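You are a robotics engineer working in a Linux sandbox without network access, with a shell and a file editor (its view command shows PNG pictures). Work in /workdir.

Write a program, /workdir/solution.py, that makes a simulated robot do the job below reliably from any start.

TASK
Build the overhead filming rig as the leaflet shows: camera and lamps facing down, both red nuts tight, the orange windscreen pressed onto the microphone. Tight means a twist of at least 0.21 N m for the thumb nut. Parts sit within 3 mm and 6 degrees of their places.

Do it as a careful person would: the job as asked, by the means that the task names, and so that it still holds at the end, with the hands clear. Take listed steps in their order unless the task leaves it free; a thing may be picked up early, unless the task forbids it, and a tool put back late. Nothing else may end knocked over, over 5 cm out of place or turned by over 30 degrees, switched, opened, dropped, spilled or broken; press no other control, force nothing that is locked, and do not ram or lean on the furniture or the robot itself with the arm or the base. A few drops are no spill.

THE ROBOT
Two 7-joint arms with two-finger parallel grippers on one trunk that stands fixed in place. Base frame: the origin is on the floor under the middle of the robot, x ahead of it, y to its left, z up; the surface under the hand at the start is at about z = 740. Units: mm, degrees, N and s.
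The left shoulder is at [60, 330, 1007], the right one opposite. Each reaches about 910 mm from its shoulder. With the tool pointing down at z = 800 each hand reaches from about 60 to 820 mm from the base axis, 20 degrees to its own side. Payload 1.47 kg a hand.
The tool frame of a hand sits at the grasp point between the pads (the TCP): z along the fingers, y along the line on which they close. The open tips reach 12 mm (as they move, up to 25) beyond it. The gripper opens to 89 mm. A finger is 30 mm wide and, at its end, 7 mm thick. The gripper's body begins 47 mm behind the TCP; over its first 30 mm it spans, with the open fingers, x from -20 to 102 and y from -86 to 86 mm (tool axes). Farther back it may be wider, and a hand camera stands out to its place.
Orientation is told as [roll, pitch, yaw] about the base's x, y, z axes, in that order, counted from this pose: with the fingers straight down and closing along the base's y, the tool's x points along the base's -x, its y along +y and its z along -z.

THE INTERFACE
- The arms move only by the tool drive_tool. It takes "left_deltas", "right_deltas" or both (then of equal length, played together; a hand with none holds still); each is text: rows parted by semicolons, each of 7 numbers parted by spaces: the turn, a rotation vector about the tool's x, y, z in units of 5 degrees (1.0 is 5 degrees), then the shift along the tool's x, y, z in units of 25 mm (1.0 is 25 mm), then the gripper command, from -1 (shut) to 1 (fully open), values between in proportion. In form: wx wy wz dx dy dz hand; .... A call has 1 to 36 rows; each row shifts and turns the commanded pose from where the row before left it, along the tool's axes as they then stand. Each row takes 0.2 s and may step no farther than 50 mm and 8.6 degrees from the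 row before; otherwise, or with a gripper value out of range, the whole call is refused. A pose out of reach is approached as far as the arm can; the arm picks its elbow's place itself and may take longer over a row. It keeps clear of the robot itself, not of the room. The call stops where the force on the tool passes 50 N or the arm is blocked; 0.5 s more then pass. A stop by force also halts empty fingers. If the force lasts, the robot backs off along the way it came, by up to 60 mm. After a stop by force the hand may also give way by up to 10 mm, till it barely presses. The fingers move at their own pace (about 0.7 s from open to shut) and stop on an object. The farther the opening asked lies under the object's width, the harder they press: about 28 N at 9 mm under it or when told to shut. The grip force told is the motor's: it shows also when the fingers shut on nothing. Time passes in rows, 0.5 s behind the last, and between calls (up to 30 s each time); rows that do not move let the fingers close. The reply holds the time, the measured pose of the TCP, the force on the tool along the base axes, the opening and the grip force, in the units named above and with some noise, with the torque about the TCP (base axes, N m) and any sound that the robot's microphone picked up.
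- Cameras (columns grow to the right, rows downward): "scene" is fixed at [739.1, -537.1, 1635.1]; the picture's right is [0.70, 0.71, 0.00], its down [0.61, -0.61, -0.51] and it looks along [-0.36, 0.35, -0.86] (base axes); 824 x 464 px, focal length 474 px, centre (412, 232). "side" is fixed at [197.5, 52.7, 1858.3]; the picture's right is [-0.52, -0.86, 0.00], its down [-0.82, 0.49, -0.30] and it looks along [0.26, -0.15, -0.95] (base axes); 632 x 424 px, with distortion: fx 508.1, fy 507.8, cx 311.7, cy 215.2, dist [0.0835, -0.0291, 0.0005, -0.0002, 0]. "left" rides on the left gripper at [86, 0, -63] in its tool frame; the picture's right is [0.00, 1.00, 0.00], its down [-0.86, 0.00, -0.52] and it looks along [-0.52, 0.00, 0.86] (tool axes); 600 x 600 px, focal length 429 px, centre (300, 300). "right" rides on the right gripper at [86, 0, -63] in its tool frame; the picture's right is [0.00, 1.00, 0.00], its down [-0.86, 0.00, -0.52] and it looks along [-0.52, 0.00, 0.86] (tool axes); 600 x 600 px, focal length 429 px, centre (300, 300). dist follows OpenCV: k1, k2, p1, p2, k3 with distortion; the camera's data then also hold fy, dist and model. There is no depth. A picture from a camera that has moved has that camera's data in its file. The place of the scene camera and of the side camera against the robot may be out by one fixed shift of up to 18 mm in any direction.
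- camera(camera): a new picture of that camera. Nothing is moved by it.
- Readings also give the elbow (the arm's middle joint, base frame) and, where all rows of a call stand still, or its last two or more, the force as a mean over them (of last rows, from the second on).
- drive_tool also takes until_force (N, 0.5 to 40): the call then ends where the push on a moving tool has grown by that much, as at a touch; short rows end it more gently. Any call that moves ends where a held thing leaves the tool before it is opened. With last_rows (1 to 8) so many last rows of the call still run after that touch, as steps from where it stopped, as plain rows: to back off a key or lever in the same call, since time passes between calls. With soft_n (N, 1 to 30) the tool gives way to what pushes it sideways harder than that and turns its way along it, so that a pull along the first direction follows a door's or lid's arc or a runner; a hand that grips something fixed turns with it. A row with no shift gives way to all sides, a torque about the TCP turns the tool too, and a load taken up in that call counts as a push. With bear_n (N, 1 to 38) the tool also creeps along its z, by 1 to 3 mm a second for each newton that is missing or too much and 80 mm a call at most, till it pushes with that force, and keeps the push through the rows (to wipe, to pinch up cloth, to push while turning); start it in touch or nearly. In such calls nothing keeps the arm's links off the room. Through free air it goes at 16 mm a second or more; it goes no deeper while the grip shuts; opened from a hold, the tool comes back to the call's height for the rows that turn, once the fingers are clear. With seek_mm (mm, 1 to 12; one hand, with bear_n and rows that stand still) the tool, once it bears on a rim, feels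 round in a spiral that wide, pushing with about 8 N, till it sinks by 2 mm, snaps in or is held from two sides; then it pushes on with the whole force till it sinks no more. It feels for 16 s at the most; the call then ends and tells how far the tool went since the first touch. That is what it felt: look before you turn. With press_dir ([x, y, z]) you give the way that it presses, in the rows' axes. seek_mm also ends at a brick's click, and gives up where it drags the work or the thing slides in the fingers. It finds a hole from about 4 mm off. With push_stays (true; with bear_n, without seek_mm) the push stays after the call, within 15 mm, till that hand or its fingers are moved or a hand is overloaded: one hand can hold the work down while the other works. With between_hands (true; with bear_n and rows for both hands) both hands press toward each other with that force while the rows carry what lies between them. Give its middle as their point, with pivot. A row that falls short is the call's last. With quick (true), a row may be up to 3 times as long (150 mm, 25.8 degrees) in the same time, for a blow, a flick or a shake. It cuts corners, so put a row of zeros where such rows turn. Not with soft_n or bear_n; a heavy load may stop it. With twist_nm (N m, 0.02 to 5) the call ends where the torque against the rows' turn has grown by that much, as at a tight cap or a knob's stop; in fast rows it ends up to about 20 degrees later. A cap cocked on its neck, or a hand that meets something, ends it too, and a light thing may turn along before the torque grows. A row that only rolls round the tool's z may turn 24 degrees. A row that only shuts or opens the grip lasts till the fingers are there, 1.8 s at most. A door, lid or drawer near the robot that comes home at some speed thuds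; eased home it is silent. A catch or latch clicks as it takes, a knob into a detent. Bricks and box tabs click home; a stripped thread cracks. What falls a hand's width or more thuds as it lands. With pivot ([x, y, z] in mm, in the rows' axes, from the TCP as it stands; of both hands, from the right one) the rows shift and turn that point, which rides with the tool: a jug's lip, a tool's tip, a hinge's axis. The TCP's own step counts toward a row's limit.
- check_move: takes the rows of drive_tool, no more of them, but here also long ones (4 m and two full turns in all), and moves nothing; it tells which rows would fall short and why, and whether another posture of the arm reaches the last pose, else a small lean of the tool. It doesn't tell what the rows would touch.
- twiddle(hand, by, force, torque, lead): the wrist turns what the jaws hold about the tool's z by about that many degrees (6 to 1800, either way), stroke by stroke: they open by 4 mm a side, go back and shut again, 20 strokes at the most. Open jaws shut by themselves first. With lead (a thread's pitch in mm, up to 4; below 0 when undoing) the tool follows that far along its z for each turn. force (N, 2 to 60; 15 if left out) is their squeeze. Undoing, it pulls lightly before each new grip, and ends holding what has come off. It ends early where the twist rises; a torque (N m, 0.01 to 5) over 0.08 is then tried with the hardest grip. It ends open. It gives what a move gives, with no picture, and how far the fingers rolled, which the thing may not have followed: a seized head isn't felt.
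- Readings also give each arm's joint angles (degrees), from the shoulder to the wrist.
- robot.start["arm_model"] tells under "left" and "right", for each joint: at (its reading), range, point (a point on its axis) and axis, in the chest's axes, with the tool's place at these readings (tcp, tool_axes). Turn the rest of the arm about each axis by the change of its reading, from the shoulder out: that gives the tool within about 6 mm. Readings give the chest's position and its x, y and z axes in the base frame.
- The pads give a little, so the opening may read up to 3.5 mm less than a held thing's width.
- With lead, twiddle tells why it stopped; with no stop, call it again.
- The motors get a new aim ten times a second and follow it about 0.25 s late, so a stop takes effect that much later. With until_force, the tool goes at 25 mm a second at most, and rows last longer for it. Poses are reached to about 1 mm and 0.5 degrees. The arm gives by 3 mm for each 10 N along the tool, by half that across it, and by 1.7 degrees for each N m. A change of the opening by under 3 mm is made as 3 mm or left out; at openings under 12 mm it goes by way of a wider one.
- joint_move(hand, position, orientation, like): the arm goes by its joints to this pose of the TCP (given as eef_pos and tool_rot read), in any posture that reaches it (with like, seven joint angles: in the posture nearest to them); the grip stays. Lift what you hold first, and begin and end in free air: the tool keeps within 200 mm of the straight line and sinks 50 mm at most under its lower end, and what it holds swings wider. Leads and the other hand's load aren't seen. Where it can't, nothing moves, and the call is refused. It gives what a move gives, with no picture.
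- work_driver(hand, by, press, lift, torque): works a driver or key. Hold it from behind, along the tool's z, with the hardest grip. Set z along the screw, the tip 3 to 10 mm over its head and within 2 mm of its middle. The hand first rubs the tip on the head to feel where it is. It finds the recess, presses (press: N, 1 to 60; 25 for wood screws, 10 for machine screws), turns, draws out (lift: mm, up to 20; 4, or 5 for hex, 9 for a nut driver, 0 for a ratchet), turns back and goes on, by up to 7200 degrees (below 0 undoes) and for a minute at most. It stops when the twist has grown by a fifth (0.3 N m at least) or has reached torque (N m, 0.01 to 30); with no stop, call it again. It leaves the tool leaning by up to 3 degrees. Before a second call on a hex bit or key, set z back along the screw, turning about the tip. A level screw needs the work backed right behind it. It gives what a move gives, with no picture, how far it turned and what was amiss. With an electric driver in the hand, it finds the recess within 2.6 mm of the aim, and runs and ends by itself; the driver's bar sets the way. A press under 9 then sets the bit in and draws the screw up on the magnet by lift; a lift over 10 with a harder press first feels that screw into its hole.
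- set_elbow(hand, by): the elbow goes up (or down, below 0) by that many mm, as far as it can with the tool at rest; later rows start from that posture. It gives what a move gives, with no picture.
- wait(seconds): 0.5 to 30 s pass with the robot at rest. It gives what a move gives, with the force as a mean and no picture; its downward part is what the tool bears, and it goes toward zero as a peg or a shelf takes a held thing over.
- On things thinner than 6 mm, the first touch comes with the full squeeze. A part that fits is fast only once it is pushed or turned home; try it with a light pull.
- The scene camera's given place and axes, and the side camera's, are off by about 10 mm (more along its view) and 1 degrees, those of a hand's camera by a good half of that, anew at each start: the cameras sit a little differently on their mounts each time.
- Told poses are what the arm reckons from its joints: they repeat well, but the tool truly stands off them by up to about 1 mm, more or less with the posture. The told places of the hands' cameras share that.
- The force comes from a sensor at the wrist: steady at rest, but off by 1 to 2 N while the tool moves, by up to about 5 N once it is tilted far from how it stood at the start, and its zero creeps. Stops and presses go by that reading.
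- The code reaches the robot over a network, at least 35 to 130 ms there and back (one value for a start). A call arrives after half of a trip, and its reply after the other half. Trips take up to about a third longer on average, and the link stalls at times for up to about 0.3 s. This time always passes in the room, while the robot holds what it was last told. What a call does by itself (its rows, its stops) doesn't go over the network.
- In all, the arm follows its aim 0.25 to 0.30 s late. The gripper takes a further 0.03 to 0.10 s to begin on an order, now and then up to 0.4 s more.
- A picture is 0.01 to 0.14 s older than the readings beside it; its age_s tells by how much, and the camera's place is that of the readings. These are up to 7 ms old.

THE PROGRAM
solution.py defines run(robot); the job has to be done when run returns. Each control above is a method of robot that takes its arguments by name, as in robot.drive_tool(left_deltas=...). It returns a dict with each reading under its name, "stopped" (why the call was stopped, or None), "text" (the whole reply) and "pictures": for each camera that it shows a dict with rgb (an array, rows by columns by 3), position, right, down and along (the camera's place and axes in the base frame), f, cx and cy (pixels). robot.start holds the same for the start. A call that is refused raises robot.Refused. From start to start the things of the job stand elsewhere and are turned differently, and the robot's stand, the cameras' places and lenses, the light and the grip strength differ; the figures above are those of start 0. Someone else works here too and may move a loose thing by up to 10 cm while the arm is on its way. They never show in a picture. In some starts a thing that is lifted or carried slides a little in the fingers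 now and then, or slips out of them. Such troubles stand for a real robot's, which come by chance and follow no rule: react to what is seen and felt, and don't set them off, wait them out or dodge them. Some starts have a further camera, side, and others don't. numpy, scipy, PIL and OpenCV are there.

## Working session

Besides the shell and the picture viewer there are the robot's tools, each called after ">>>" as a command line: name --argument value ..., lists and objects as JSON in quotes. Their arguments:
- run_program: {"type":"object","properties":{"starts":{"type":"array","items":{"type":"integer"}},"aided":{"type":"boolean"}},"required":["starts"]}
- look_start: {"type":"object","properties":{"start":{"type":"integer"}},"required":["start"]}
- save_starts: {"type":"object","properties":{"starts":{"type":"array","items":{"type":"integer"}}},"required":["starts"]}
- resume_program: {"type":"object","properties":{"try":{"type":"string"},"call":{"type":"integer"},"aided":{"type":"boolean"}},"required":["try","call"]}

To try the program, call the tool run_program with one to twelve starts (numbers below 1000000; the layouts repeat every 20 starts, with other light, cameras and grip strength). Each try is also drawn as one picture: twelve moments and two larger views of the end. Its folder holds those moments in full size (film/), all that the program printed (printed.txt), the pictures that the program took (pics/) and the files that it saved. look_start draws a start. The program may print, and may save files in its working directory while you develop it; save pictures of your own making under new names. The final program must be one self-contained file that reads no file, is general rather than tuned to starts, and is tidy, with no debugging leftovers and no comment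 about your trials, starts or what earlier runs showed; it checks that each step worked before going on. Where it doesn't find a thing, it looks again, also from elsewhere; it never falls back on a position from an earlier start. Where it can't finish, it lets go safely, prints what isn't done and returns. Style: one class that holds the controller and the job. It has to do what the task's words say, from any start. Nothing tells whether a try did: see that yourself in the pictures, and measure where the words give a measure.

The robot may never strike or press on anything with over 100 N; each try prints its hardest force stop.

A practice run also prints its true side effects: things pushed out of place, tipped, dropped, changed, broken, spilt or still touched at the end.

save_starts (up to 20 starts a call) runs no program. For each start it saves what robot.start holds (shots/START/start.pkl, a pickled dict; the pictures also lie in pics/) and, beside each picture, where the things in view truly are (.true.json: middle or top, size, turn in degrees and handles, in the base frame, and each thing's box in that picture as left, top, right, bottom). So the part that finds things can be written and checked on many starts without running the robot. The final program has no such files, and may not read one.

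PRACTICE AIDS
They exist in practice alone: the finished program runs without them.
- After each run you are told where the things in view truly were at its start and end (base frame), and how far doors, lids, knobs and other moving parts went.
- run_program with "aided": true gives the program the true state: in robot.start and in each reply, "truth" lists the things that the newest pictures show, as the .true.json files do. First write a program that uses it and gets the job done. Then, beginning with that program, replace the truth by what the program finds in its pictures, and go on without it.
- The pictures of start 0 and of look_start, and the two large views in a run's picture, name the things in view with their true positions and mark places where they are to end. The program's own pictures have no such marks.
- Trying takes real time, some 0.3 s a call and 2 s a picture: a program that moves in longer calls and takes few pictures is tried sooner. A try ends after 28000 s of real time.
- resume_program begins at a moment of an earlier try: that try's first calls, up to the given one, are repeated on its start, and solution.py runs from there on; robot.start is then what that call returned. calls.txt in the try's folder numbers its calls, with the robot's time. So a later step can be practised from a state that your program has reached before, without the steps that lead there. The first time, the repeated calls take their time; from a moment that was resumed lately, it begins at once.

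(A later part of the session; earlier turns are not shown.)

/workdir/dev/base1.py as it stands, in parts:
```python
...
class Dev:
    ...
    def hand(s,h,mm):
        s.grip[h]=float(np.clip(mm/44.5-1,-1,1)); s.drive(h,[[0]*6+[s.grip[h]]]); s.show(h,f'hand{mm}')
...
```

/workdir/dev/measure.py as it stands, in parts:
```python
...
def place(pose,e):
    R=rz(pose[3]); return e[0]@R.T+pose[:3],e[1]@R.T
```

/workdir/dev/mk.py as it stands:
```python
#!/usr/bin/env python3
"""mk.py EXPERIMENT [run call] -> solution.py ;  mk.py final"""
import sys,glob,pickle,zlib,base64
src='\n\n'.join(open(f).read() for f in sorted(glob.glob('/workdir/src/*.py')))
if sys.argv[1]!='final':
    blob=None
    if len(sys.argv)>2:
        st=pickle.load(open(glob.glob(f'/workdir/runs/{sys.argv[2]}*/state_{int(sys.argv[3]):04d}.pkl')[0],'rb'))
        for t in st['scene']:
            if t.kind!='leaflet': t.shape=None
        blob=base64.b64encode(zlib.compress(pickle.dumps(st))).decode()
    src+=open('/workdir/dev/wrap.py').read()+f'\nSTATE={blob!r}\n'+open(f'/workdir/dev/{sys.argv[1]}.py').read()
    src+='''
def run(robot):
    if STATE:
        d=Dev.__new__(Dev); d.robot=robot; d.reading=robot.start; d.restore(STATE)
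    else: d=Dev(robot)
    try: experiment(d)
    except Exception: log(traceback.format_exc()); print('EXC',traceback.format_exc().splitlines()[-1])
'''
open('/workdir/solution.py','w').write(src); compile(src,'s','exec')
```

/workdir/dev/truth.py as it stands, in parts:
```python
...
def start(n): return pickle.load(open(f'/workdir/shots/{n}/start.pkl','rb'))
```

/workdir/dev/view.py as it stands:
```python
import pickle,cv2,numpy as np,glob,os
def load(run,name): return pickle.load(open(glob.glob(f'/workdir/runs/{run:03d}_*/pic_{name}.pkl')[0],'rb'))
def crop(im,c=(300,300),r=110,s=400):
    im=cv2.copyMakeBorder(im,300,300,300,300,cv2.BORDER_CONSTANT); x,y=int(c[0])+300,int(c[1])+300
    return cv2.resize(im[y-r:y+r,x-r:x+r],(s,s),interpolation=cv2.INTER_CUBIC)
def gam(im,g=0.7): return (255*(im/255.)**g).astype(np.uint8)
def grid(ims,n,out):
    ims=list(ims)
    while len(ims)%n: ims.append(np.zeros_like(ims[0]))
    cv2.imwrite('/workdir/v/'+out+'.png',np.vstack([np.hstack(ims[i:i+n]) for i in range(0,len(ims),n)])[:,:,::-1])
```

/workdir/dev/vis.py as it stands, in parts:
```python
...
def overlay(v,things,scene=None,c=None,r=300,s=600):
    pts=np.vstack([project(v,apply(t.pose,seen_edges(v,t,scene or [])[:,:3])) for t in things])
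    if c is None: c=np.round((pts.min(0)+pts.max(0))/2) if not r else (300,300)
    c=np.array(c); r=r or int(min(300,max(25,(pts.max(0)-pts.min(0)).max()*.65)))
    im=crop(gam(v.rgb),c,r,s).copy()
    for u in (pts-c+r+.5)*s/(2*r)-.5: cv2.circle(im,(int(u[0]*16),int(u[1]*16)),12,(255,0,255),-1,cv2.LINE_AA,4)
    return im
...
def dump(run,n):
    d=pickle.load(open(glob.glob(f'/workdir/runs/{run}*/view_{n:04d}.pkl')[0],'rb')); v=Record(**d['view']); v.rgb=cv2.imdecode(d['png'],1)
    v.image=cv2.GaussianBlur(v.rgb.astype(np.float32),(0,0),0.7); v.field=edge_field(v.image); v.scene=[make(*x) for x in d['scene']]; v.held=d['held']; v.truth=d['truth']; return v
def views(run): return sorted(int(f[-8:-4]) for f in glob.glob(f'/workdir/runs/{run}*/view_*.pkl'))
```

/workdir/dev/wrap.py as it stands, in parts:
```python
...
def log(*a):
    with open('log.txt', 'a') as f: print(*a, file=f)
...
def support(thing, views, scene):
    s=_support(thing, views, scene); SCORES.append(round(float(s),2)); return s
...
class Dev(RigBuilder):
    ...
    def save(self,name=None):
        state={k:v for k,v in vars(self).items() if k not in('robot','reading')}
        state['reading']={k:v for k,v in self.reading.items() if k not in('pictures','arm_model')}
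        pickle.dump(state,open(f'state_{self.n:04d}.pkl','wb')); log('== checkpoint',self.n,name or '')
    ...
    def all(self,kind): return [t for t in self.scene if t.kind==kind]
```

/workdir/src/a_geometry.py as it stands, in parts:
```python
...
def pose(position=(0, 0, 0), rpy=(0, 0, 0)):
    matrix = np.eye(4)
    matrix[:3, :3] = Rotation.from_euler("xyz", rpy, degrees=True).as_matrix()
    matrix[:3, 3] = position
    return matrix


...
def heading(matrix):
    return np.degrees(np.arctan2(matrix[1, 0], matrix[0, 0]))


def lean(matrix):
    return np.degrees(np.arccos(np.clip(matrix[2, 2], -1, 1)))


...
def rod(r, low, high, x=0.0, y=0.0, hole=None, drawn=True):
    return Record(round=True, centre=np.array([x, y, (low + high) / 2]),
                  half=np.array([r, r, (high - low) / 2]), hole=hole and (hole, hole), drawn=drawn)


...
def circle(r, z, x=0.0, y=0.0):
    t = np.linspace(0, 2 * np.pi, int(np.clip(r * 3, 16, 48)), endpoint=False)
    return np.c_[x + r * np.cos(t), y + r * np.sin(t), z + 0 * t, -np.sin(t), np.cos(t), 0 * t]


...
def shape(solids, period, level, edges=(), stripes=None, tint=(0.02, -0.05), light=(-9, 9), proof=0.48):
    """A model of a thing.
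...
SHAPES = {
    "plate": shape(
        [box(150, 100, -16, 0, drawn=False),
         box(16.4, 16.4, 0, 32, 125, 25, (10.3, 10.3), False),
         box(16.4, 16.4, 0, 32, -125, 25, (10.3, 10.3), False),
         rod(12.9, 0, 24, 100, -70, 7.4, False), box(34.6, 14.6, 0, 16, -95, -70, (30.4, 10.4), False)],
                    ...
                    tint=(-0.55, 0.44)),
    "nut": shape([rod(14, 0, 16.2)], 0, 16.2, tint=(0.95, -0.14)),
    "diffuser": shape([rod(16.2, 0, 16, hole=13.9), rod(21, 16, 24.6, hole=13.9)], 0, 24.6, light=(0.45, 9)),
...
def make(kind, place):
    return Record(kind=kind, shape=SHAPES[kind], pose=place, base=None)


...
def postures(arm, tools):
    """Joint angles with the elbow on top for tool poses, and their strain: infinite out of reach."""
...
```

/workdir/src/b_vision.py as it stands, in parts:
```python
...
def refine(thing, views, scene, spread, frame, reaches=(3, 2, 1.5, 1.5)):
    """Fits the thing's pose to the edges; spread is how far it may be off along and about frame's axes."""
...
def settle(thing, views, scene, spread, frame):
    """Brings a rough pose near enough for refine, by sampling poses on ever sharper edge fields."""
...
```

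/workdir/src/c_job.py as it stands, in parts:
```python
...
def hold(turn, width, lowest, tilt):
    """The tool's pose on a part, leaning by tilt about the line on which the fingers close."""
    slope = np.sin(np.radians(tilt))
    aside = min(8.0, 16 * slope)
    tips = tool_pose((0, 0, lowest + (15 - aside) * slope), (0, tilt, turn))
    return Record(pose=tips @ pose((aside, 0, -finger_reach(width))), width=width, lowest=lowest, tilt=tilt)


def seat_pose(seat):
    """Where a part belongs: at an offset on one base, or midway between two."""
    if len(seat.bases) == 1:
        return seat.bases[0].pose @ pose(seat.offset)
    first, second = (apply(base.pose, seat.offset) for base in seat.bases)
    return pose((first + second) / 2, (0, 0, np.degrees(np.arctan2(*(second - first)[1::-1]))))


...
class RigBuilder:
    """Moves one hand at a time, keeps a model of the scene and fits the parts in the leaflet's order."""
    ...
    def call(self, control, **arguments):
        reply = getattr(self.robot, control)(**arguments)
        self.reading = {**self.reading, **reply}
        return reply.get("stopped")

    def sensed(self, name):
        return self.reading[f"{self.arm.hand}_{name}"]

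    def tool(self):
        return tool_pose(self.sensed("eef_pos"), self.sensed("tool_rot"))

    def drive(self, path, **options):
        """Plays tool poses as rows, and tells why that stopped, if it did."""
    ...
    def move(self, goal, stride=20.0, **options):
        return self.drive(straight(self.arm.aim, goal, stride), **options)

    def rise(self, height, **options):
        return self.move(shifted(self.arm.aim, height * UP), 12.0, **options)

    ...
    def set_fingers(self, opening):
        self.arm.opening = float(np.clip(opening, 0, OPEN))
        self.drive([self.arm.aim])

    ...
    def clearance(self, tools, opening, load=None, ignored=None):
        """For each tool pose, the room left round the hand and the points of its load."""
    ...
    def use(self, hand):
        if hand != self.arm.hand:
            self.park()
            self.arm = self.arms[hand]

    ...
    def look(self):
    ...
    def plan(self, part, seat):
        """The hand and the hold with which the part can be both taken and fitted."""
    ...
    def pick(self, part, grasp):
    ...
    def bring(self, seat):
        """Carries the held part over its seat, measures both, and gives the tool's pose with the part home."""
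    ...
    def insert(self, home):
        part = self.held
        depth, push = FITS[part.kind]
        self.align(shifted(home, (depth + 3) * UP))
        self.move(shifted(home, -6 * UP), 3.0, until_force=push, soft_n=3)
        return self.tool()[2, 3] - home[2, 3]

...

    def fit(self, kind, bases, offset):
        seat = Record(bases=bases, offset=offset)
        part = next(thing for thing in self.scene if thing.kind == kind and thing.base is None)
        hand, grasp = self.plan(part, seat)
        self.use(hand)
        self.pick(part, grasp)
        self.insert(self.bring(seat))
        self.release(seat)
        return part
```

```bash
cd /workdir && cat dev/truth.py | head -30; cat > dev/off.py <<'EOF'
# offline harness: loads all of src and gives a builder without a robot
import sys,pickle,glob,time,json
sys.path.insert(0,'/workdir/dev')
exec(open('/workdir/dev/vis.py').read()); exec(open('/workdir/src/c_job.py').read())
from truth import truth as shot_truth
def builder(s=0):
    return RigBuilder(Record(start=pickle.load(open(f'/workdir/shots/{s}/start.pkl','rb')),Refused=RuntimeError))
EOF
cat > /tmp/a.py <<'EOF'
exec(open('/workdir/dev/off.py').read())
b=builder()
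for s in range(20):
    T=shot_truth(s); T=T if isinstance(T,list) else list(T.values())
    p=[t for t in T if t['name']=='filming plate'][0]
    P=pose((*p['centre'][:2],756),(0,0,p['yaw'])); out=[]
    for x in (125,-125):
        N=P@pose((x,25,168)); row=[]
        for arm in b.arms.values():
            for tilt in (0,8,16,23,30,37):
                g=hold(0,28,2,tilt); st=postures(arm,[N@pose(rpy=(0,0,t))@g.pose for t in range(0,360,8)])[1]
                ok=np.r_[st<1.0,st<1.0]; run=max(len(r) for r in ''.join('1' if k else '0' for k in ok).split('0'))
                row.append((min(run,45)*8,arm.hand[0],tilt))
        v=max([r for r in row if r[2]==0]); bb=max(row,key=lambda r:r[0]-r[2])
        out.append(f'{N[:2,3].round()} vert {v[0]}{v[1]} best {bb}')
    print(s,*out,sep=' | ')
EOF
python3 /tmp/a.py
```

```text
import json,glob,pickle
import numpy as np
def truth(n):
    out=[]
    for f in sorted(glob.glob(f'/workdir/shots/{n}/pics/*.true.json')):
        for t in json.load(open(f))['things']:
            if not any(o['name']==t['name'] and o['centre']==t['centre'] for o in out): out.append(t)
    return out
def start(n): return pickle.load(open(f'/workdir/shots/{n}/start.pkl','rb'))
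0 | [327. -62.] vert 312r best (312, 'r', 0) | [576. -44.] vert 312r best (312, 'l', 0)
1 | [662. 122.] vert 312l best (312, 'l', 0) | [413. 148.] vert 312r best (312, 'l', 0)
2 | [564. 242.] vert 312l best (312, 'l', 0) | [534.  -6.] vert 312l best (312, 'l', 0)
3 | [509.  46.] vert 312r best (312, 'l', 0) | [759.  54.] vert 0r best (136, 'l', 37)
4 | [578. -70.] vert 312r best (312, 'l', 0) | [333. -23.] vert 312r best (312, 'l', 0)
5 | [ 511. -100.] vert 312r best (312, 'l', 0) | [541. 148.] vert 312l best (312, 'l', 0)
6 | [668. -64.] vert 304r best (304, 'r', 0) | [418. -68.] vert 312r best (312, 'l', 0)
7 | [471. -76.] vert 312r best (312, 'l', 0) | [475. 174.] vert 312r best (312, 'l', 0)
8 | [ 647. -198.] vert 312r best (312, 'r', 0) | [661.  52.] vert 312l best (312, 'l', 0)
9 | [ 473. -105.] vert 312r best (312, 'l', 0) | [465. 145.] vert 312r best (312, 'r', 0)
10 | [499.  88.] vert 312r best (312, 'l', 0) | [749.  92.] vert 0r best (144, 'l', 30)
11 | [553. -62.] vert 312r best (312, 'l', 0) | [549. 188.] vert 304l best (304, 'l', 0)
12 | [ 601. -164.] vert 304r best (304, 'r', 0) | [619.  85.] vert 312l best (312, 'l', 0)
13 | [337.  13.] vert 312r best (312, 'r', 0) | [586.  31.] vert 312r best (312, 'l', 0)
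14 | [483. -91.] vert 312l best (312, 'l', 0) | [453. 157.] vert 312r best (312, 'l', 0)
15 | [672. 110.] vert 312l best (312, 'l', 0) | [423.  84.] vert 312r best (312, 'r', 0)
16 | [546. -57.] vert 312r best (312, 'r', 0) | [528. 192.] vert 312l best (312, 'l', 0)
17 | [ 464. -102.] vert 312l best (312, 'l', 0) | [ 706. -162.] vert 304r best (304, 'r', 0)
18 | [773. 114.] vert 0r best (136, 'l', 37) | [525.  84.] vert 312r best (312, 'l', 0)
19 | [ 642. -153.] vert 312r best (312, 'r', 0) | [660.  96.] vert 304l best (304, 'l', 0)
```

```bash
cd /workdir && ls runs/020_start0/view*; cat > /tmp/a.py <<'EOF'
exec(open('/workdir/dev/vis.py').read())
ims=[]
for n in views('020'):
    v=dump('020',n)
    ims.append(gam(v.rgb))
grid([cv2.resize(i,(480,480),interpolation=cv2.INTER_AREA) for i in ims[:8]],4,'out')
EOF
python3 /tmp/a.py
```

```text
runs/020_start0/view_0126.pkl
runs/020_start0/view_0134.pkl
runs/020_start0/view_0140.pkl
runs/020_start0/view_0149.pkl
runs/020_start0/view_0153.pkl
runs/020_start0/view_0159.pkl
runs/020_start0/view_0162.pkl
runs/020_start0/view_0165.pkl
runs/020_start0/view_0168.pkl
runs/020_start0/view_0171.pkl
```

View /workdir/v/out.png

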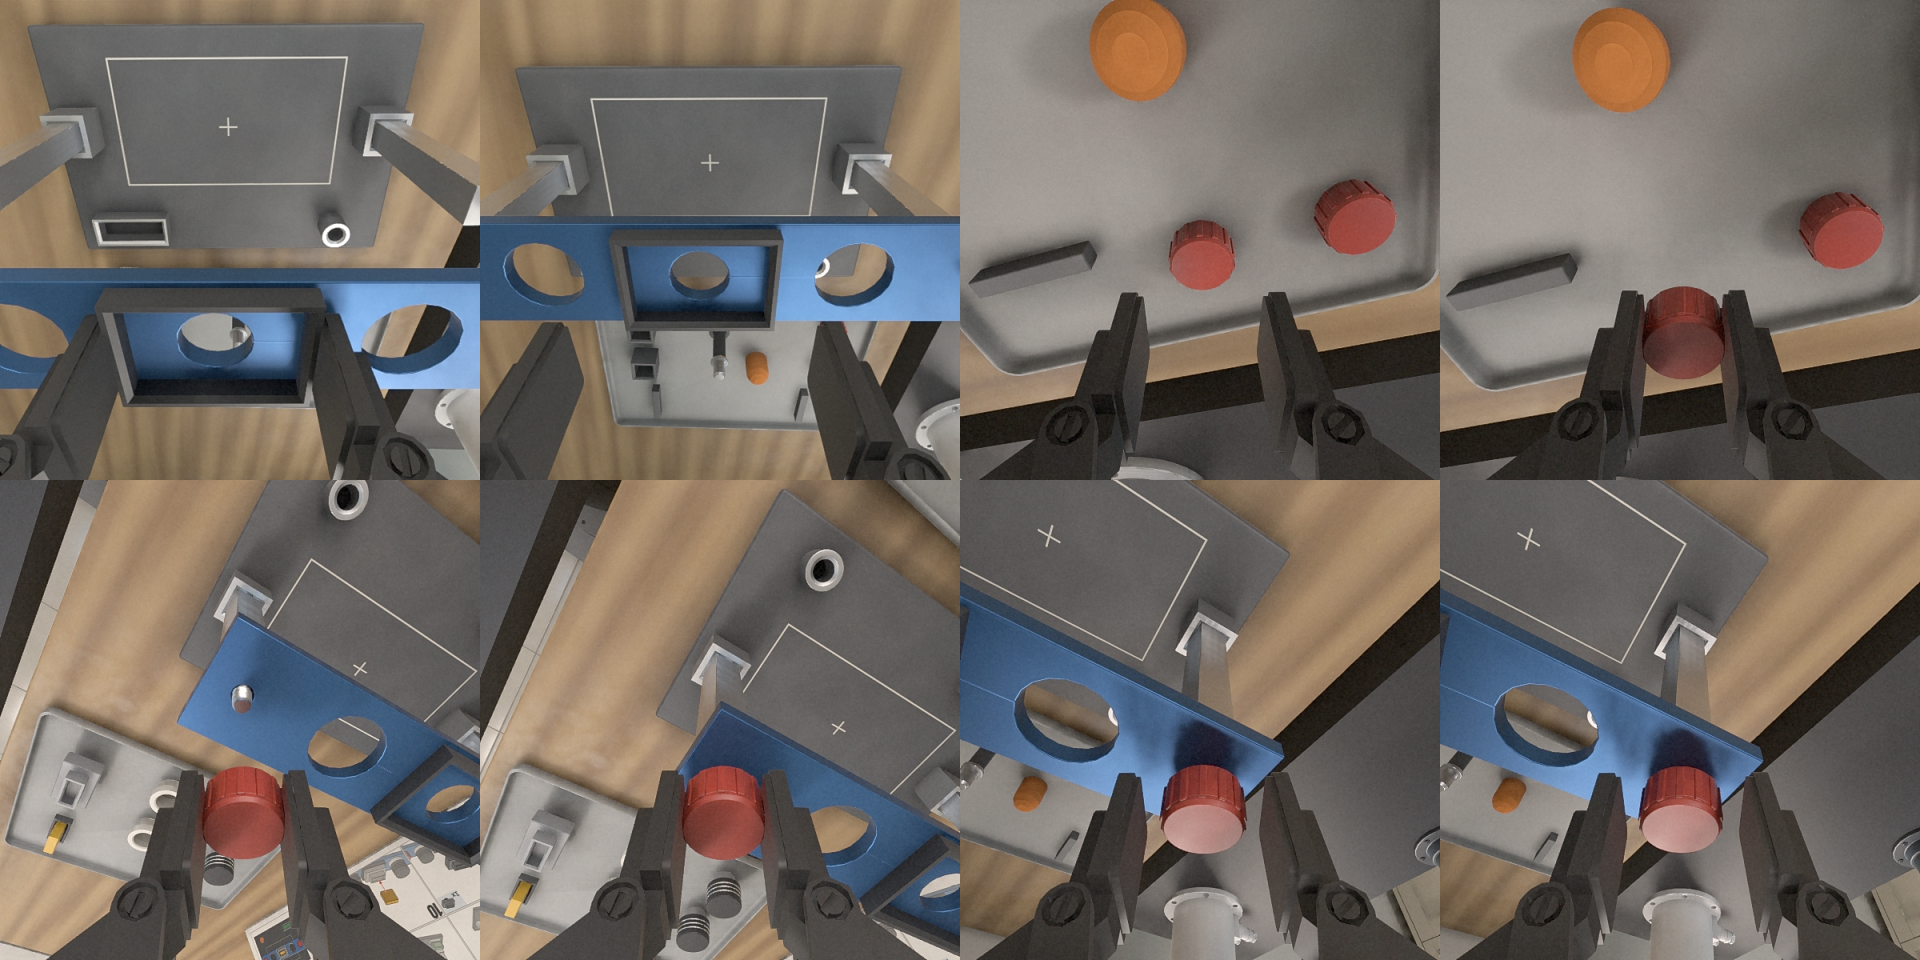

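```bash
cd /workdir && cat > /tmp/a.py <<'EOF'
exec(open('/workdir/dev/vis.py').read())
SHAPES['nut']=shape([rod(13.8,0,14.2),rod(13.1,14.2,17,drawn=False)],0,17,[circle(13.1,17)])
ims=[]
for n,P in ((140,pose((294,210,744))),(149,None),(153,None),(171,pose((327.6,-62,924)))):
    v=dump('020',n)
    if P is None: P=v.tool@dump('020',149).held[1]
    t=make('nut',P); settle(t,[v],[],np.array([1.5,1.5,1,0.01,0.01,0]),t.pose); refine(t,[v],[],[1,1,1,.5,.5,0],t.pose)
    print(t.pose[:3,3],lean(t.pose),support(t,[v],[]),[x['centre'] for x in v.truth if 'nut' in x['name']])
    ims.append(overlay(v,[t],[],r=0,s=450))
grid(ims,4,'out')
EOF
python3 /tmp/a.py
```

```text
[295.7  209.56 745.51] 0.08053674860231845 0.6062901333268351 [[294.0, 210.0, 752.0], [296.0, 142.0, 752.0]]
[295.96 210.01 784.72] 1.7911240218479734 0.5764597203962253 [[295.0, 210.0, 792.0], [296.0, 142.0, 752.0]]
[341.26 -81.57 958.41] 1.3150017349025294 0.5810502060831786 [[342.0, -82.0, 966.0], [296.0, 142.0, 752.0]]
[328.1  -62.5  924.65] 0.14174361461618665 0.6603792865393154 [[328.0, -62.0, 932.0], [296.0, 142.0, 752.0]]
```

View /workdir/v/out.png

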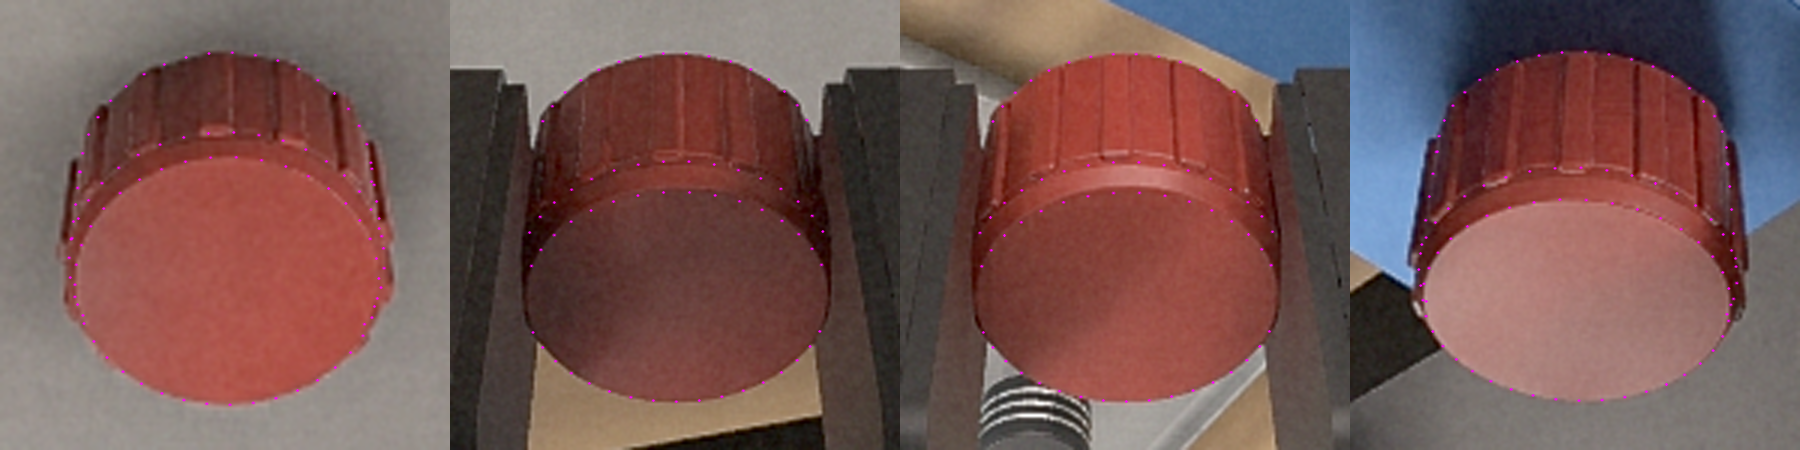

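```bash
cd /workdir && python3 - <<'EOF'
s=open('src/a_geometry.py').read()
s=s.replace('''"nut": shape([rod(14, 0, 16.2)], 0, 16.2, tint=(0.95, -0.14)),''','''"nut": shape([rod(14, 0, 14.2), rod(13.3, 14.2, 17, drawn=False)], 0, 17, [circle(13.3, 17)], tint=(0.95, -0.14)),''')
open('src/a_geometry.py','w').write(s)
s=open('src/c_job.py').read()
s=s.replace('''    def fit(self, kind, bases, offset):''','''    def stroke(self, arm, nut, place, grasp):
        """The longest run of turns, clockwise round a nut, that the arm passes with ease."""
        turns = [pose(rpy=(0, 0, -turn)) for turn in range(0, 360, 8)]
        tools = [place @ turn @ grasp.pose for turn in turns]
        easy = (postures(arm, tools)[1] < 1.2) & (self.clearance(tools, grasp.width + 10, ignored=nut) > 1)
        runs = itertools.groupby(zip(turns * 2, np.tile(easy, 2)), key=lambda entry: entry[1])
        return max([[turn for turn, _ in run] for good, run in runs if good], key=len, default=[])

    def fit(self, kind, bases, offset):''')
open('src/c_job.py','w').write(s)
EOF
cat > dev/e3.py <<'EOF'
def experiment(d):
    bridge=d.all('bridge')[0]
    seat=Record(bases=[bridge],offset=(125,0,8)); part=d.all('nut')[0]
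    hand,grasp=d.plan(part,seat); d.use(hand); d.pick(part,grasp)
    home=d.bring(seat); d.insert(home); d.look(); d.save('on')
    arm=d.arm; place=d.tool()@part.in_hand; axis=pose(place[:3,3],(0,0,heading(place))); floor=seat_pose(seat)[2,3]
    grasp=hold(0,28,2,0); turns=d.stroke(arm,part,axis,grasp); log('stroke',len(turns))
    turns=turns[:len(turns)-(len(turns)-1)%3]
    k=int(np.argmax([np.trace(t[:3,:3]) for t in turns])); k-=k%3
    d.move(axis@turns[k]@grasp.pose)
    path=lambda ts:[axis@t@grasp.pose for t in ts]
    todo=turns[k+3::3]
    for n in range(14):
        if d.drive(path(todo),twist_nm=0.1): break
        axis[2,3]=max(floor,axis[2,3]-1.25*len(todo)*24/360)
        d.set_fingers(38); d.drive(path(turns[::-3])[:1]); d.drive(path(turns[::-3])[1:]); d.set_fingers(0); todo=turns[3::3]
    d.save('seated')
    for n in range(12):
        d.move(d.arm.aim@pose(rpy=(0,0,1.5 if n<8 else 5)))
    d.set_fingers(40); d.rise(45); d.look(); log([t for t in d.reading['truth'] if 'nut' in t['name']])
EOF
python3 dev/mk.py e3 020 134
```

```text
(no output)
```

>>> resume_program --try "020_start0" --call 134 --aided true

```text
start 0: the program ran to its end; ended at 309 s after 83 calls; force stops 0; side effects: none; picture: runs/021_start0/film.png
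truly, at the start (base frame, mm): filming plate middle [450.0, -28.0, 764.0], turned -176.0 degrees; camera bridge middle [477.0, 367.0, 757.0], turned 1.0 degrees; square post middle [520.0, 210.0, 833.0], turned -89.0 degrees; lamp diffuser middle [383.0, -296.0, 756.0], turned -85.0 degrees; puck lamp middle [488.0, -287.0, 764.0], turned -85.0 degrees; square post middle [521.0, 145.0, 833.0], turned -89.0 degrees; lamp diffuser middle [389.0, -371.0, 756.0], turned -85.0 degrees; puck lamp middle [494.0, -362.0, 764.0], turned -85.0 degrees; video camera middle [285.0, -324.0, 765.0], turned -85.0 degrees; camera battery middle [295.0, -439.0, 759.0], turned -85.0 degrees; sound recorder middle [449.0, -441.0, 770.0], turned 5.0 degrees; microphone middle [431.0, 143.0, 784.0], turned -89.0 degrees; thumb nut middle [294.0, 210.0, 752.0], turned -89.0 degrees; thumb nut middle [296.0, 142.0, 752.0], turned -89.0 degrees; microphone windscreen middle [380.0, 207.0, 761.0], turned -89.0 degrees; camera tray middle [394.0, -370.0, 748.0], turned -85.0 degrees
truly, at the end (base frame, mm): filming plate middle [450.0, -28.0, 764.0], turned -176.0 degrees; camera bridge middle [453.0, -53.0, 924.0], turned -176.0 degrees; square post middle [577.0, -45.0, 845.0], turned 2.0 degrees; lamp diffuser middle [383.0, -296.0, 756.0], turned -85.0 degrees; puck lamp middle [488.0, -287.0, 764.0], turned -85.0 degrees; square post middle [328.0, -62.0, 845.0], turned 4.0 degrees; lamp diffuser middle [389.0, -371.0, 756.0], turned -85.0 degrees; puck lamp middle [494.0, -362.0, 764.0], turned -85.0 degrees; video camera middle [285.0, -324.0, 765.0], turned -85.0 degrees; camera battery middle [295.0, -439.0, 759.0], turned -85.0 degrees; sound recorder middle [449.0, -441.0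, 770.0], turned 5.0 degrees; microphone middle [431.0, 143.0, 784.0], turned -89.0 degrees; thumb nut middle [577.0, -45.0, 932.0], turned -144.0 degrees; thumb nut middle [296.0, 142.0, 752.0], turned -89.0 degrees; microphone windscreen middle [380.0, 207.0, 761.0], turned -89.0 degrees; filming rig leaflet middle [761.0, -319.0, 873.0], turned -96.0 degrees
```

```bash
cd /workdir; dev/ls | grep -v '^spot' ; dev/lg | sed -n '/checkpoint.*on/,$p' | grep -v ' drive1  .*w3[789]' | sed 's/ e\[[^]]*\]//; s/the commanded pose.*//' | cut -c1-260
```

```text
PLAN nut right w 28 tilt 0 0.5s
track nut True [0.34, 0.66] [295.1 209.5 744.8] [ -0.3   0.5 165. ] moved [ 2.  -0.6  0. ] [-0.3  0.5  0. ] vs truth [ 1.  -0.6  1.3] tilt 0
hold nut 0.62 0.62 d[ 0.5  0.  -0.2] r[0.  0.2 0. ] vs truth [ 0.8  0.1 -0.2] tilt 0
hold nut 0.64 0.64 d[ 0.1  0.  -0.1] r[ 0.   0.2 -0. ] vs truth [-0.4  0.1 -0.1] tilt 1
track plate True [0.89, 0.89] [450.2 -28.7 756.6] [  -0.    -0.  -175.9] moved [-0.3 -1.7 -0.1] [-0.   0.  -0.2] vs truth [ 0.2 -0.7  0.6] tilt 0
track bridge True [0.63, 0.63] [452.6 -54.2 916.2] [ 0.3 -0.   3.8] moved [ 0.2  0.4 -0.5] [-0.1 -0.3 -0.2] vs truth [-0.4 -0.2  0.7] tilt 0
INSERT nut 7.46186595089182
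== checkpoint 159 on
stroke 39
== checkpoint 201 seated
[{'name': 'thumb nut', 'centre': [577.0, -45.0, 932.0], 'size': [28.0, 28.0, 17.0], 'yaw': -144.0, 'tilt': 0, 'foot_top_z': [924.0, 941.0]}, {'name': 'thumb nut', 'centre': [296.0, 142.0, 752.0], 'siz
== checkpoint 159 on
stroke 39
  #160 t221.0 r drive1  p[578.0, -46.0, 958.8] [-0.2, -0.2, 123.3] F[-0.1, 0.5, -0.6] T[0.21, -0.01, 0.0] w28.0 J[29, 23, -1, 87, 0, 69, 84]
  #161 t222.1 r drive2 {'twist_nm': 0.1} p[577.6, -46.0, 958.6] [0.0, 0.0, 75.4] F[-0.1, 0.1, -0.5] T[0.09, 0.03, 0.02] w28.0 J[35, 24, -8, 86, 3, 69, 131]
  #164 t226.8 r drive12  p[577.7, -45.7, 958.5] [0.0, -0.1, 3.6] F[-0.3, -0.6, -0.5] T[0.1, -0.05, -0.01] w38.0 J[1, 27, 34, 86, -16, 70, -144]
  #165 t227.8 r drive1  p[577.9, -45.6, 958.4] [0.0, -0.1, 3.5] F[0.0, -0.2, -0.3] T[0.04, -0.01, -0.01] w28.5 J[2, 27, 34, 86, -16, 70, -144]
  #166 t230.9 r drive12 {'twist_nm': 0.1} p[577.0, -46.3, 957.6] [0.0, 0.0, 75.4] F[-0.1, 0.5, -0.3] T[0.21, 0.18, 0.0] w28.5 J[35, 23, -8, 87, 3, 69, 131]
  #169 t235.7 r drive12  p[577.8, -46.1, 957.0] [0.0, -0.2, 3.4] F[0.2, -0.5, -0.6] T[0.08, 0.03, -0.01] w38.5 J[1, 27, 34, 86, -16, 70, -144]
  #170 t236.8 r drive1  p[577.6, -45.9, 957.0] [0.0, -0.2, 3.3] F[0.0, -0.4, -0.3] T[0.09, -0.01, -0.01] w28.0 J[1, 27, 34, 86, -16, 70, -144]
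  #171 t241.0 r drive12 {'twist_nm': 0.1} p[577.7, -46.0, 957.6] [0.1, 0.1, 75.5] F[-0.4, -0.4, -0.4] T[0.04, 0.13, -0.01] w28.0 J[35, 24, -7, 86, 3, 69, 131]
  #174 t245.7 r drive12  p[577.7, -46.6, 957.4] [-0.1, -0.2, 3.3] F[0.0, -0.9, -0.2] T[0.13, -0.01, -0.01] w38.0 J[1, 27, 34, 86, -16, 70, -144]
  #175 t247.5 r drive1  p[577.9, -45.9, 957.5] [0.0, -0.1, 3.2] F[-0.4, -0.2, 2.8] T[0.06, 0.11, -0.01] w28.0 J[1, 27, 34, 86, -16, 70, -144]
  #176 t250.5 r drive12 {'twist_nm': 0.1} p[577.3, -46.1, 956.4] [0.1, -0.2, 75.3] F[-0.3, 0.3, 2.1] T[0.11, 0.12, -0.01] w28.0 J[35, 24, -8, 87, 3, 69, 131]
  #179 t255.3 r drive12  p[577.9, -46.0, 954.6] [-0.1, 0.1, 3.5] F[0.2, -0.7, -0.7] T[0.1, 0.01, -0.01] w38.5 J[1, 28, 34, 86, -16, 70, -144]
  #180 t256.3 r drive1  p[577.9, -45.8, 955.1] [-0.1, 0.0, 3.4] F[0.2, -0.4, -0.3] T[0.08, 0.02, -0.01] w28.0 J[1, 28, 34, 86, -16, 70, -144]
  #181 t259.7 r drive12 {'twist_nm': 0.1} p[577.6, -46.5, 954.2] [0.2, -0.1, 75.3] F[-0.1, -0.1, -0.3] T[0.13, -0.02, 0.01] w28.0 J[35, 24, -8, 87, 3, 68, 131]
  #184 t264.4 r drive12  p[577.5, -46.4, 953.6] [0.0, -0.2, 3.4] F[0.4, -0.6, -0.8] T[0.09, 0.05, -0.02] w38.0 J[1, 27, 34, 87, -16, 70, -144]
  #185 t265.4 r drive1  p[577.4, -46.3, 953.8] [0.0, -0.2, 3.4] F[0.0, -0.5, -0.1] T[0.11, -0.01, -0.01] w28.0 J[1, 27, 34, 87, -16, 70, -144]
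  #186 t268.6 r drive12 {'twist_nm': 0.1} p[577.2, -46.1, 952.9] [0.2, -0.2, 75.4] F[-0.8, 0.8, -1.0] T[0.17, 0.04, 0.02] w28.0 J[35, 24, -8, 87, 3, 68, 131]
  #189 t273.4 r drive12  p[577.6, -46.5, 952.5] [0.0, -0.3, 3.4] F[0.1, -0.7, -0.1] T[0.1, 0.01, -0.02] w38.0 J[1, 27, 34, 87, -16, 69, -144]
  #190 t274.4 r drive1  p[577.5, -46.2, 952.7] [0.0, -0.3, 3.2] F[0.5, -0.3, -0.3] T[0.08, 0.05, -0.01] w28.5 J[1, 27, 34, 87, -16, 69, -144]
  #191 t278.5 r drive12 {'twist_nm': 0.1} p[577.0, -46.2, 953.3] [0.1, -0.2, 75.4] F[0.2, -0.5, -0.6] T[0.14, 0.09, -0.02] w28.5 J[35, 24, -8, 87, 3, 68, 131]
  #194 t284.0 r drive12  p[577.6, -45.8, 952.1] [-0.1, 0.0, 3.4] F[0.0, -1.0, -0.6] T[0.15, -0.01, -0.02] w38.5 J[1, 28, 34, 86, -16, 70, -144]
  #195 t285.0 r drive1  p[577.7, -45.7, 952.1] [-0.1, 0.0, 3.3] F[0.6, -0.7, -0.3] T[0.12, 0.04, -0.01] w28.0 J[1, 28, 34, 86, -16, 70, -144]
  #196 t288.1 r drive12 {'twist_nm': 0.1} p[577.9, -46.4, 951.4] [0.2, -0.2, 75.5] F[0.1, -0.1, -0.7] T[0.17, 0.17, 0.0] w28.0 J[35, 24, -8, 87, 3, 68, 130]
  #199 t292.9 r drive12  p[578.0, -45.7, 950.6] [-0.1, -0.1, 3.4] F[0.2, -0.6, -0.6] T[0.09, 0.02, -0.01] w38.0 J[1, 28, 34, 87, -16, 69, -144]
  #200 t293.9 r drive1  p[578.1, -45.7, 951.1] [-0.2, -0.1, 3.2] F[0.1, -0.8, -0.2] T[0.13, 0.02, -0.01] w28.5 J[1, 28, 34, 87, -16, 70, -144]
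  #201 t296.0 r drive12 {'twist_nm': 0.1} p[577.1, -46.1, 950.7] [-0.3, 0.0, -95.6] F[0.1, -0.4, -0.4] T[0.11, 0.04, -0.12] w28.5 J[13, 25, 19, 87, -8, 69, -50] stopped in row 5 (right hand): the torque grew by the amount asked; 
== checkpoint 201 seated
  #202 t296.8 r drive1  p[577.0, -46.0, 950.7] [-0.2, 0.0, -96.3] F[-0.5, -0.6, -0.5] T[0.1, -0.02, 0.04] w28.5 J[13, 25, 19, 87, -8, 68, -49]
  #203 t297.6 r drive1  p[576.9, -46.1, 950.7] [-0.2, 0.0, -97.9] F[0.1, -0.4, -0.4] T[0.07, 0.05, 0.11] w28.5 J[13, 25, 18, 87, -8, 68, -48]
  #204 t298.4 r drive1  p[576.9, -46.1, 950.7] [-0.2, 0.0, -99.3] F[0.3, -0.6, -0.4] T[0.12, 0.04, 0.12] w28.5 J[13, 25, 18, 87, -8, 68, -46]
  #205 t299.1 r drive1  p[576.9, -46.1, 950.7] [-0.2, 0.0, -100.7] F[0.0, -0.7, -0.3] T[0.12, 0.0, 0.14] w28.5 J[14, 25, 18, 87, -8, 68, -45]
  #206 t299.9 r drive1  p[576.9, -46.0, 950.7] [-0.2, 0.0, -102.4] F[0.4, -0.7, -0.1] T[0.1, 0.02, 0.16] w28.5 J[14, 25, 18, 87, -8, 68, -43]
  #207 t300.7 r drive1  p[576.8, -45.9, 950.7] [-0.2, -0.1, -103.6] F[0.5, -0.7, -0.3] T[0.09, 0.03, 0.15] w28.5 J[14, 25, 18, 87, -8, 68, -42]
  #208 t301.5 r drive1  p[576.8, -45.7, 950.7] [-0.2, -0.1, -105.4] F[0.7, -0.6, -0.3] T[0.06, 0.06, 0.22] w28.5 J[14, 25, 17, 87, -7, 68, -40]
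  #209 t302.2 r drive1  p[576.8, -45.7, 950.7] [-0.2, -0.1, -106.5] F[0.3, -0.7, -0.2] T[0.1, 0.01, 0.23] w28.5 J[14, 25, 17, 87, -7, 68, -39]
  #210 t303.0 r drive1  p[576.7, -45.8, 950.7] [-0.2, -0.1, -111.6] F[-0.5, -1.0, 0.0] T[0.15, 0.0, 0.27] w28.5 J[15, 25, 16, 87, -7, 68, -35]
  #211 t303.8 r drive1  p[576.7, -45.6, 950.7] [-0.2, -0.1, -116.6] F[0.3, -0.5, -0.3] T[0.09, 0.02, 0.21] w28.5 J[16, 25, 16, 87, -7, 68, -30]
  #212 t304.6 r drive1  p[576.6, -45.6, 950.6] [-0.2, -0.1, -121.7] F[-1.0, -0.3, -0.3] T[0.08, -0.02, 0.16] w28.0 J[16, 24, 15, 87, -6, 68, -25]
  #213 t305.4 r drive1  p[576.6, -45.6, 950.4] [-0.2, -0.1, -126.8] F[-0.4, -0.2, -0.4] T[0.07, 0.03, 0.11] w28.0 J[17, 24, 14, 87, -6, 68, -20]
  #214 t306.4 r drive1  p[577.3, -46.6, 950.4] [-0.2, -0.1, -126.9] F[0.1, -0.6, -0.3] T[0.09, 0.01, -0.02] w40.0 J[17, 24, 14, 87, -6, 68, -20]
  #215 t307.8 r drive4  p[576.5, -45.6, 995.1] [-0.2, -0.1, -126.9] F[0.4, -0.6, -0.4] T[0.1, 0.06, -0.02] w40.0 J[17, 23, 14, 81, -5, 75, -20]
  #217 picture
[{'name': 'thumb nut', 'centre': [577.0, -45.0, 932.0], 'size': [28.0, 28.0, 17.0], 'yaw': -144.0, 'tilt': 0, 'foot_top_z': [924.0, 941.0]}, {'name': 'thumb nut', 'centre': [296.0, 142.0, 752.0], 'size': [28.0, 28.0, 17.0], 'yaw': -89.0, 'tilt': 0, 'foot_top_z
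```

```bash
cd /workdir && cat > dev/e3.py <<'EOF'
def experiment(d):
    def nut():
        d.call('camera',camera=d.arm.hand); log('   yaw',[(t['name'][-4:],t['yaw'],t['centre']) for t in d.reading['truth'] if t['centre'][0]>500 and t['centre'][2]>800 and t['centre'][1]<0 and 'leaf' not in t['name']],'grip',d.sensed('finger_force'))
    nut(); start=d.arm.aim
    for T in (0.2,0.3,0.3,0.45,0.7,1.2):
        d.set_fingers(38); d.move(start); d.set_fingers(0)
        d.drive([start@pose(rpy=(0,0,2*k)) for k in range(1,31)],twist_nm=T); nut()
EOF
python3 dev/mk.py e3 021 201
```

```text
(no output)
```

>>> resume_program --try "021_start0" --call 201 --aided true

```text
start 0: the program ran to its end; ended at 344 s after 31 calls; force stops 0; side effects: rig nut0 is still touched; picture: runs/022_start0/film.png
truly, at the start (base frame, mm): filming plate middle [450.0, -28.0, 764.0], turned -176.0 degrees; camera bridge middle [477.0, 367.0, 757.0], turned 1.0 degrees; square post middle [520.0, 210.0, 833.0], turned -89.0 degrees; lamp diffuser middle [383.0, -296.0, 756.0], turned -85.0 degrees; puck lamp middle [488.0, -287.0, 764.0], turned -85.0 degrees; square post middle [521.0, 145.0, 833.0], turned -89.0 degrees; lamp diffuser middle [389.0, -371.0, 756.0], turned -85.0 degrees; puck lamp middle [494.0, -362.0, 764.0], turned -85.0 degrees; video camera middle [285.0, -324.0, 765.0], turned -85.0 degrees; camera battery middle [295.0, -439.0, 759.0], turned -85.0 degrees; sound recorder middle [449.0, -441.0, 770.0], turned 5.0 degrees; microphone middle [431.0, 143.0, 784.0], turned -89.0 degrees; thumb nut middle [294.0, 210.0, 752.0], turned -89.0 degrees; thumb nut middle [296.0, 142.0, 752.0], turned -89.0 degrees; microphone windscreen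 middle [380.0, 207.0, 761.0], turned -89.0 degrees; camera tray middle [394.0, -370.0, 748.0], turned -85.0 degrees
truly, at the end (base frame, mm): filming plate middle [450.0, -28.0, 764.0], turned -176.0 degrees; camera bridge middle [453.0, -54.0, 925.0], turned -177.0 degrees; square post middle [577.0, -45.0, 845.0], turned 2.0 degrees; lamp diffuser middle [383.0, -296.0, 756.0], turned -85.0 degrees; puck lamp middle [488.0, -287.0, 764.0], turned -85.0 degrees; square post middle [328.0, -62.0, 845.0], turned 4.0 degrees; lamp diffuser middle [389.0, -371.0, 756.0], turned -85.0 degrees; puck lamp middle [494.0, -362.0, 764.0], turned -85.0 degrees; video camera middle [285.0, -324.0, 765.0], turned -85.0 degrees; camera battery middle [295.0, -439.0, 759.0], turned -85.0 degrees; sound recorder middle [449.0, -441.0, 770.0], turned 5.0 degrees; microphone middle [431.0, 143.0, 784.0], turned -89.0 degrees; thumb nut middle [577.0, -45.0, 932.0], turned -150.0 degrees; thumb nut middle [296.0, 142.0, 752.0], turned -89.0 degrees; microphone windscreen middle [380.0, 207.0, 761.0], turned -89.0 degrees; filming rig leaflet middle [761.0, -319.0, 873.0], turned -96.0 degrees
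```

```bash
cd /workdir; dev/lg | grep -E 'twist|yaw|heard' | sed 's/ e\[[^]]*\]//; s/the commanded pose.*//; s/J\[[^]]*\]//' | cut -c1-260
```

```text
   yaw [('post', 3.0, [577.0, -45.0, 845.0]), (' nut', -130.0, [577.0, -45.0, 932.0])] grip 27.7
  #206 t301.2 r drive30 {'twist_nm': 0.2} p[576.8, -46.4, 950.6] [-0.3, 0.0, -102.6] F[0.3, -0.8, 0.1] T[0.13, 0.02, -0.05] w28.0  stopped in row 5 (right hand): the torque grew by the amount asked; 
   yaw [('post', 2.0, [577.0, -45.0, 845.0]), (' nut', -138.0, [577.0, -45.0, 932.0])] grip 27.7
  #211 t305.9 r drive30 {'twist_nm': 0.3} p[576.9, -46.1, 950.8] [-0.2, 0.0, -100.2] F[-0.1, -0.6, -0.4] T[0.1, 0.04, -0.05] w28.0  stopped in row 3 (right hand): the torque grew by the amount asked; 
   yaw [('post', 2.0, [577.0, -45.0, 845.0]), (' nut', -143.0, [577.0, -45.0, 932.0])] grip 27.9
  #216 t310.0 r drive30 {'twist_nm': 0.3} p[577.0, -45.9, 950.9] [-0.2, 0.1, -98.3] F[0.2, -0.3, -0.2] T[0.13, -0.01, -0.06] w28.0  stopped in row 3 (right hand): the torque grew by the amount asked; 
   yaw [('post', 2.0, [577.0, -45.0, 845.0]), (' nut', -143.0, [577.0, -45.0, 932.0])] grip 27.7
  #221 t319.8 r drive30 {'twist_nm': 0.45} p[576.5, -46.2, 950.7] [-0.3, -0.1, -136.3] F[-0.9, 0.1, -0.3] T[0.09, -0.03, -0.03] w28.0  stopped in row 22 (right hand): the torque grew by the amount asked; 
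   yaw [('post', 3.0, [577.0, -45.0, 845.0]), (' nut', -147.0, [577.0, -45.0, 932.0])] grip 28.0
  #226 t332.3 r drive30 {'twist_nm': 0.7} p[577.2, -45.4, 950.6] [-0.2, -0.3, -155.2] F[-0.2, 0.5, -0.1] T[0.16, 0.13, 0.11] w28.0 
   yaw [('post', 2.0, [577.0, -45.0, 845.0]), (' nut', -149.0, [577.0, -45.0, 932.0])] grip 27.9
  #231 t343.7 r drive30 {'twist_nm': 1.2} p[577.1, -45.5, 950.6] [-0.3, -0.4, -154.9] F[-1.5, 1.0, -0.4] T[0.08, 0.03, 0.16] w28.5 
   yaw [('post', 2.0, [577.0, -45.0, 845.0]), (' nut', -150.0, [577.0, -45.0, 932.0])] grip 27.4
```

```bash
cd /workdir && cat > dev/e3.py <<'EOF'
def experiment(d):
    bridge=d.all('bridge')[0]
    ds=[d.fit('diffuser',[bridge],(x,0,-8)) for x in (70,-70)]; d.save()
    for x in ds: d.fit('lamp',[x],(0,0,8.6))
    d.save()
    c=d.fit('camera',[bridge],(0,0,-6)); d.save(); d.fit('battery',[c],(0,0,30)); d.save()
    log([(t['name'],t['centre'],t['size'],t['tilt'],t['foot_top_z']) for t in d.reading['truth']])
EOF
python3 dev/mk.py e3 020 134
```

```text
(no output)
```

>>> resume_program --try "020_start0" --call 134 --aided true

```text
start 0: the program ran to its end; ended at 350 s after 120 calls; force stops 0; side effects: none; picture: runs/023_start0/film.png
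truly, at the start (base frame, mm): filming plate middle [450.0, -28.0, 764.0], turned -176.0 degrees; camera bridge middle [477.0, 367.0, 757.0], turned 1.0 degrees; square post middle [520.0, 210.0, 833.0], turned -89.0 degrees; lamp diffuser middle [383.0, -296.0, 756.0], turned -85.0 degrees; puck lamp middle [488.0, -287.0, 764.0], turned -85.0 degrees; square post middle [521.0, 145.0, 833.0], turned -89.0 degrees; lamp diffuser middle [389.0, -371.0, 756.0], turned -85.0 degrees; puck lamp middle [494.0, -362.0, 764.0], turned -85.0 degrees; video camera middle [285.0, -324.0, 765.0], turned -85.0 degrees; camera battery middle [295.0, -439.0, 759.0], turned -85.0 degrees; sound recorder middle [449.0, -441.0, 770.0], turned 5.0 degrees; microphone middle [431.0, 143.0, 784.0], turned -89.0 degrees; thumb nut middle [294.0, 210.0, 752.0], turned -89.0 degrees; thumb nut middle [296.0, 142.0, 752.0], turned -89.0 degrees; microphone windscreen middle [380.0, 207.0, 761.0], turned -89.0 degrees; camera tray middle [394.0, -370.0, 748.0], turned -85.0 degrees
truly, at the end (base frame, mm): filming plate middle [450.0, -28.0, 764.0], turned -176.0 degrees; camera bridge middle [453.0, -54.0, 924.0], turned -176.0 degrees; square post middle [577.0, -45.0, 845.0], turned 4.0 degrees; lamp diffuser middle [384.0, -59.0, 920.0], turned 166.0 degrees; puck lamp middle [517.0, -47.0, 945.0], turned -174.0 degrees; square post middle [327.0, -62.0, 845.0], turned 4.0 degrees; lamp diffuser middle [522.0, -49.0, 920.0], turned -98.0 degrees; puck lamp middle [384.0, -59.0, 937.0], turned -50.0 degrees; video camera middle [376.0, -173.0, 760.0], turned 81.0 degrees; camera battery middle [295.0, -439.0, 759.0], turned -85.0 degrees; sound recorder middle [449.0, -441.0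, 770.0], turned 5.0 degrees; microphone middle [431.0, 143.0, 784.0], turned -89.0 degrees; thumb nut middle [294.0, 210.0, 752.0], turned -89.0 degrees; thumb nut middle [296.0, 142.0, 752.0], turned -89.0 degrees; microphone windscreen middle [380.0, 207.0, 761.0], turned -89.0 degrees; camera tray middle [394.0, -370.0, 748.0], turned -85.0 degrees
EXC <run_path>.Setback: the hand was stopped on its way
```

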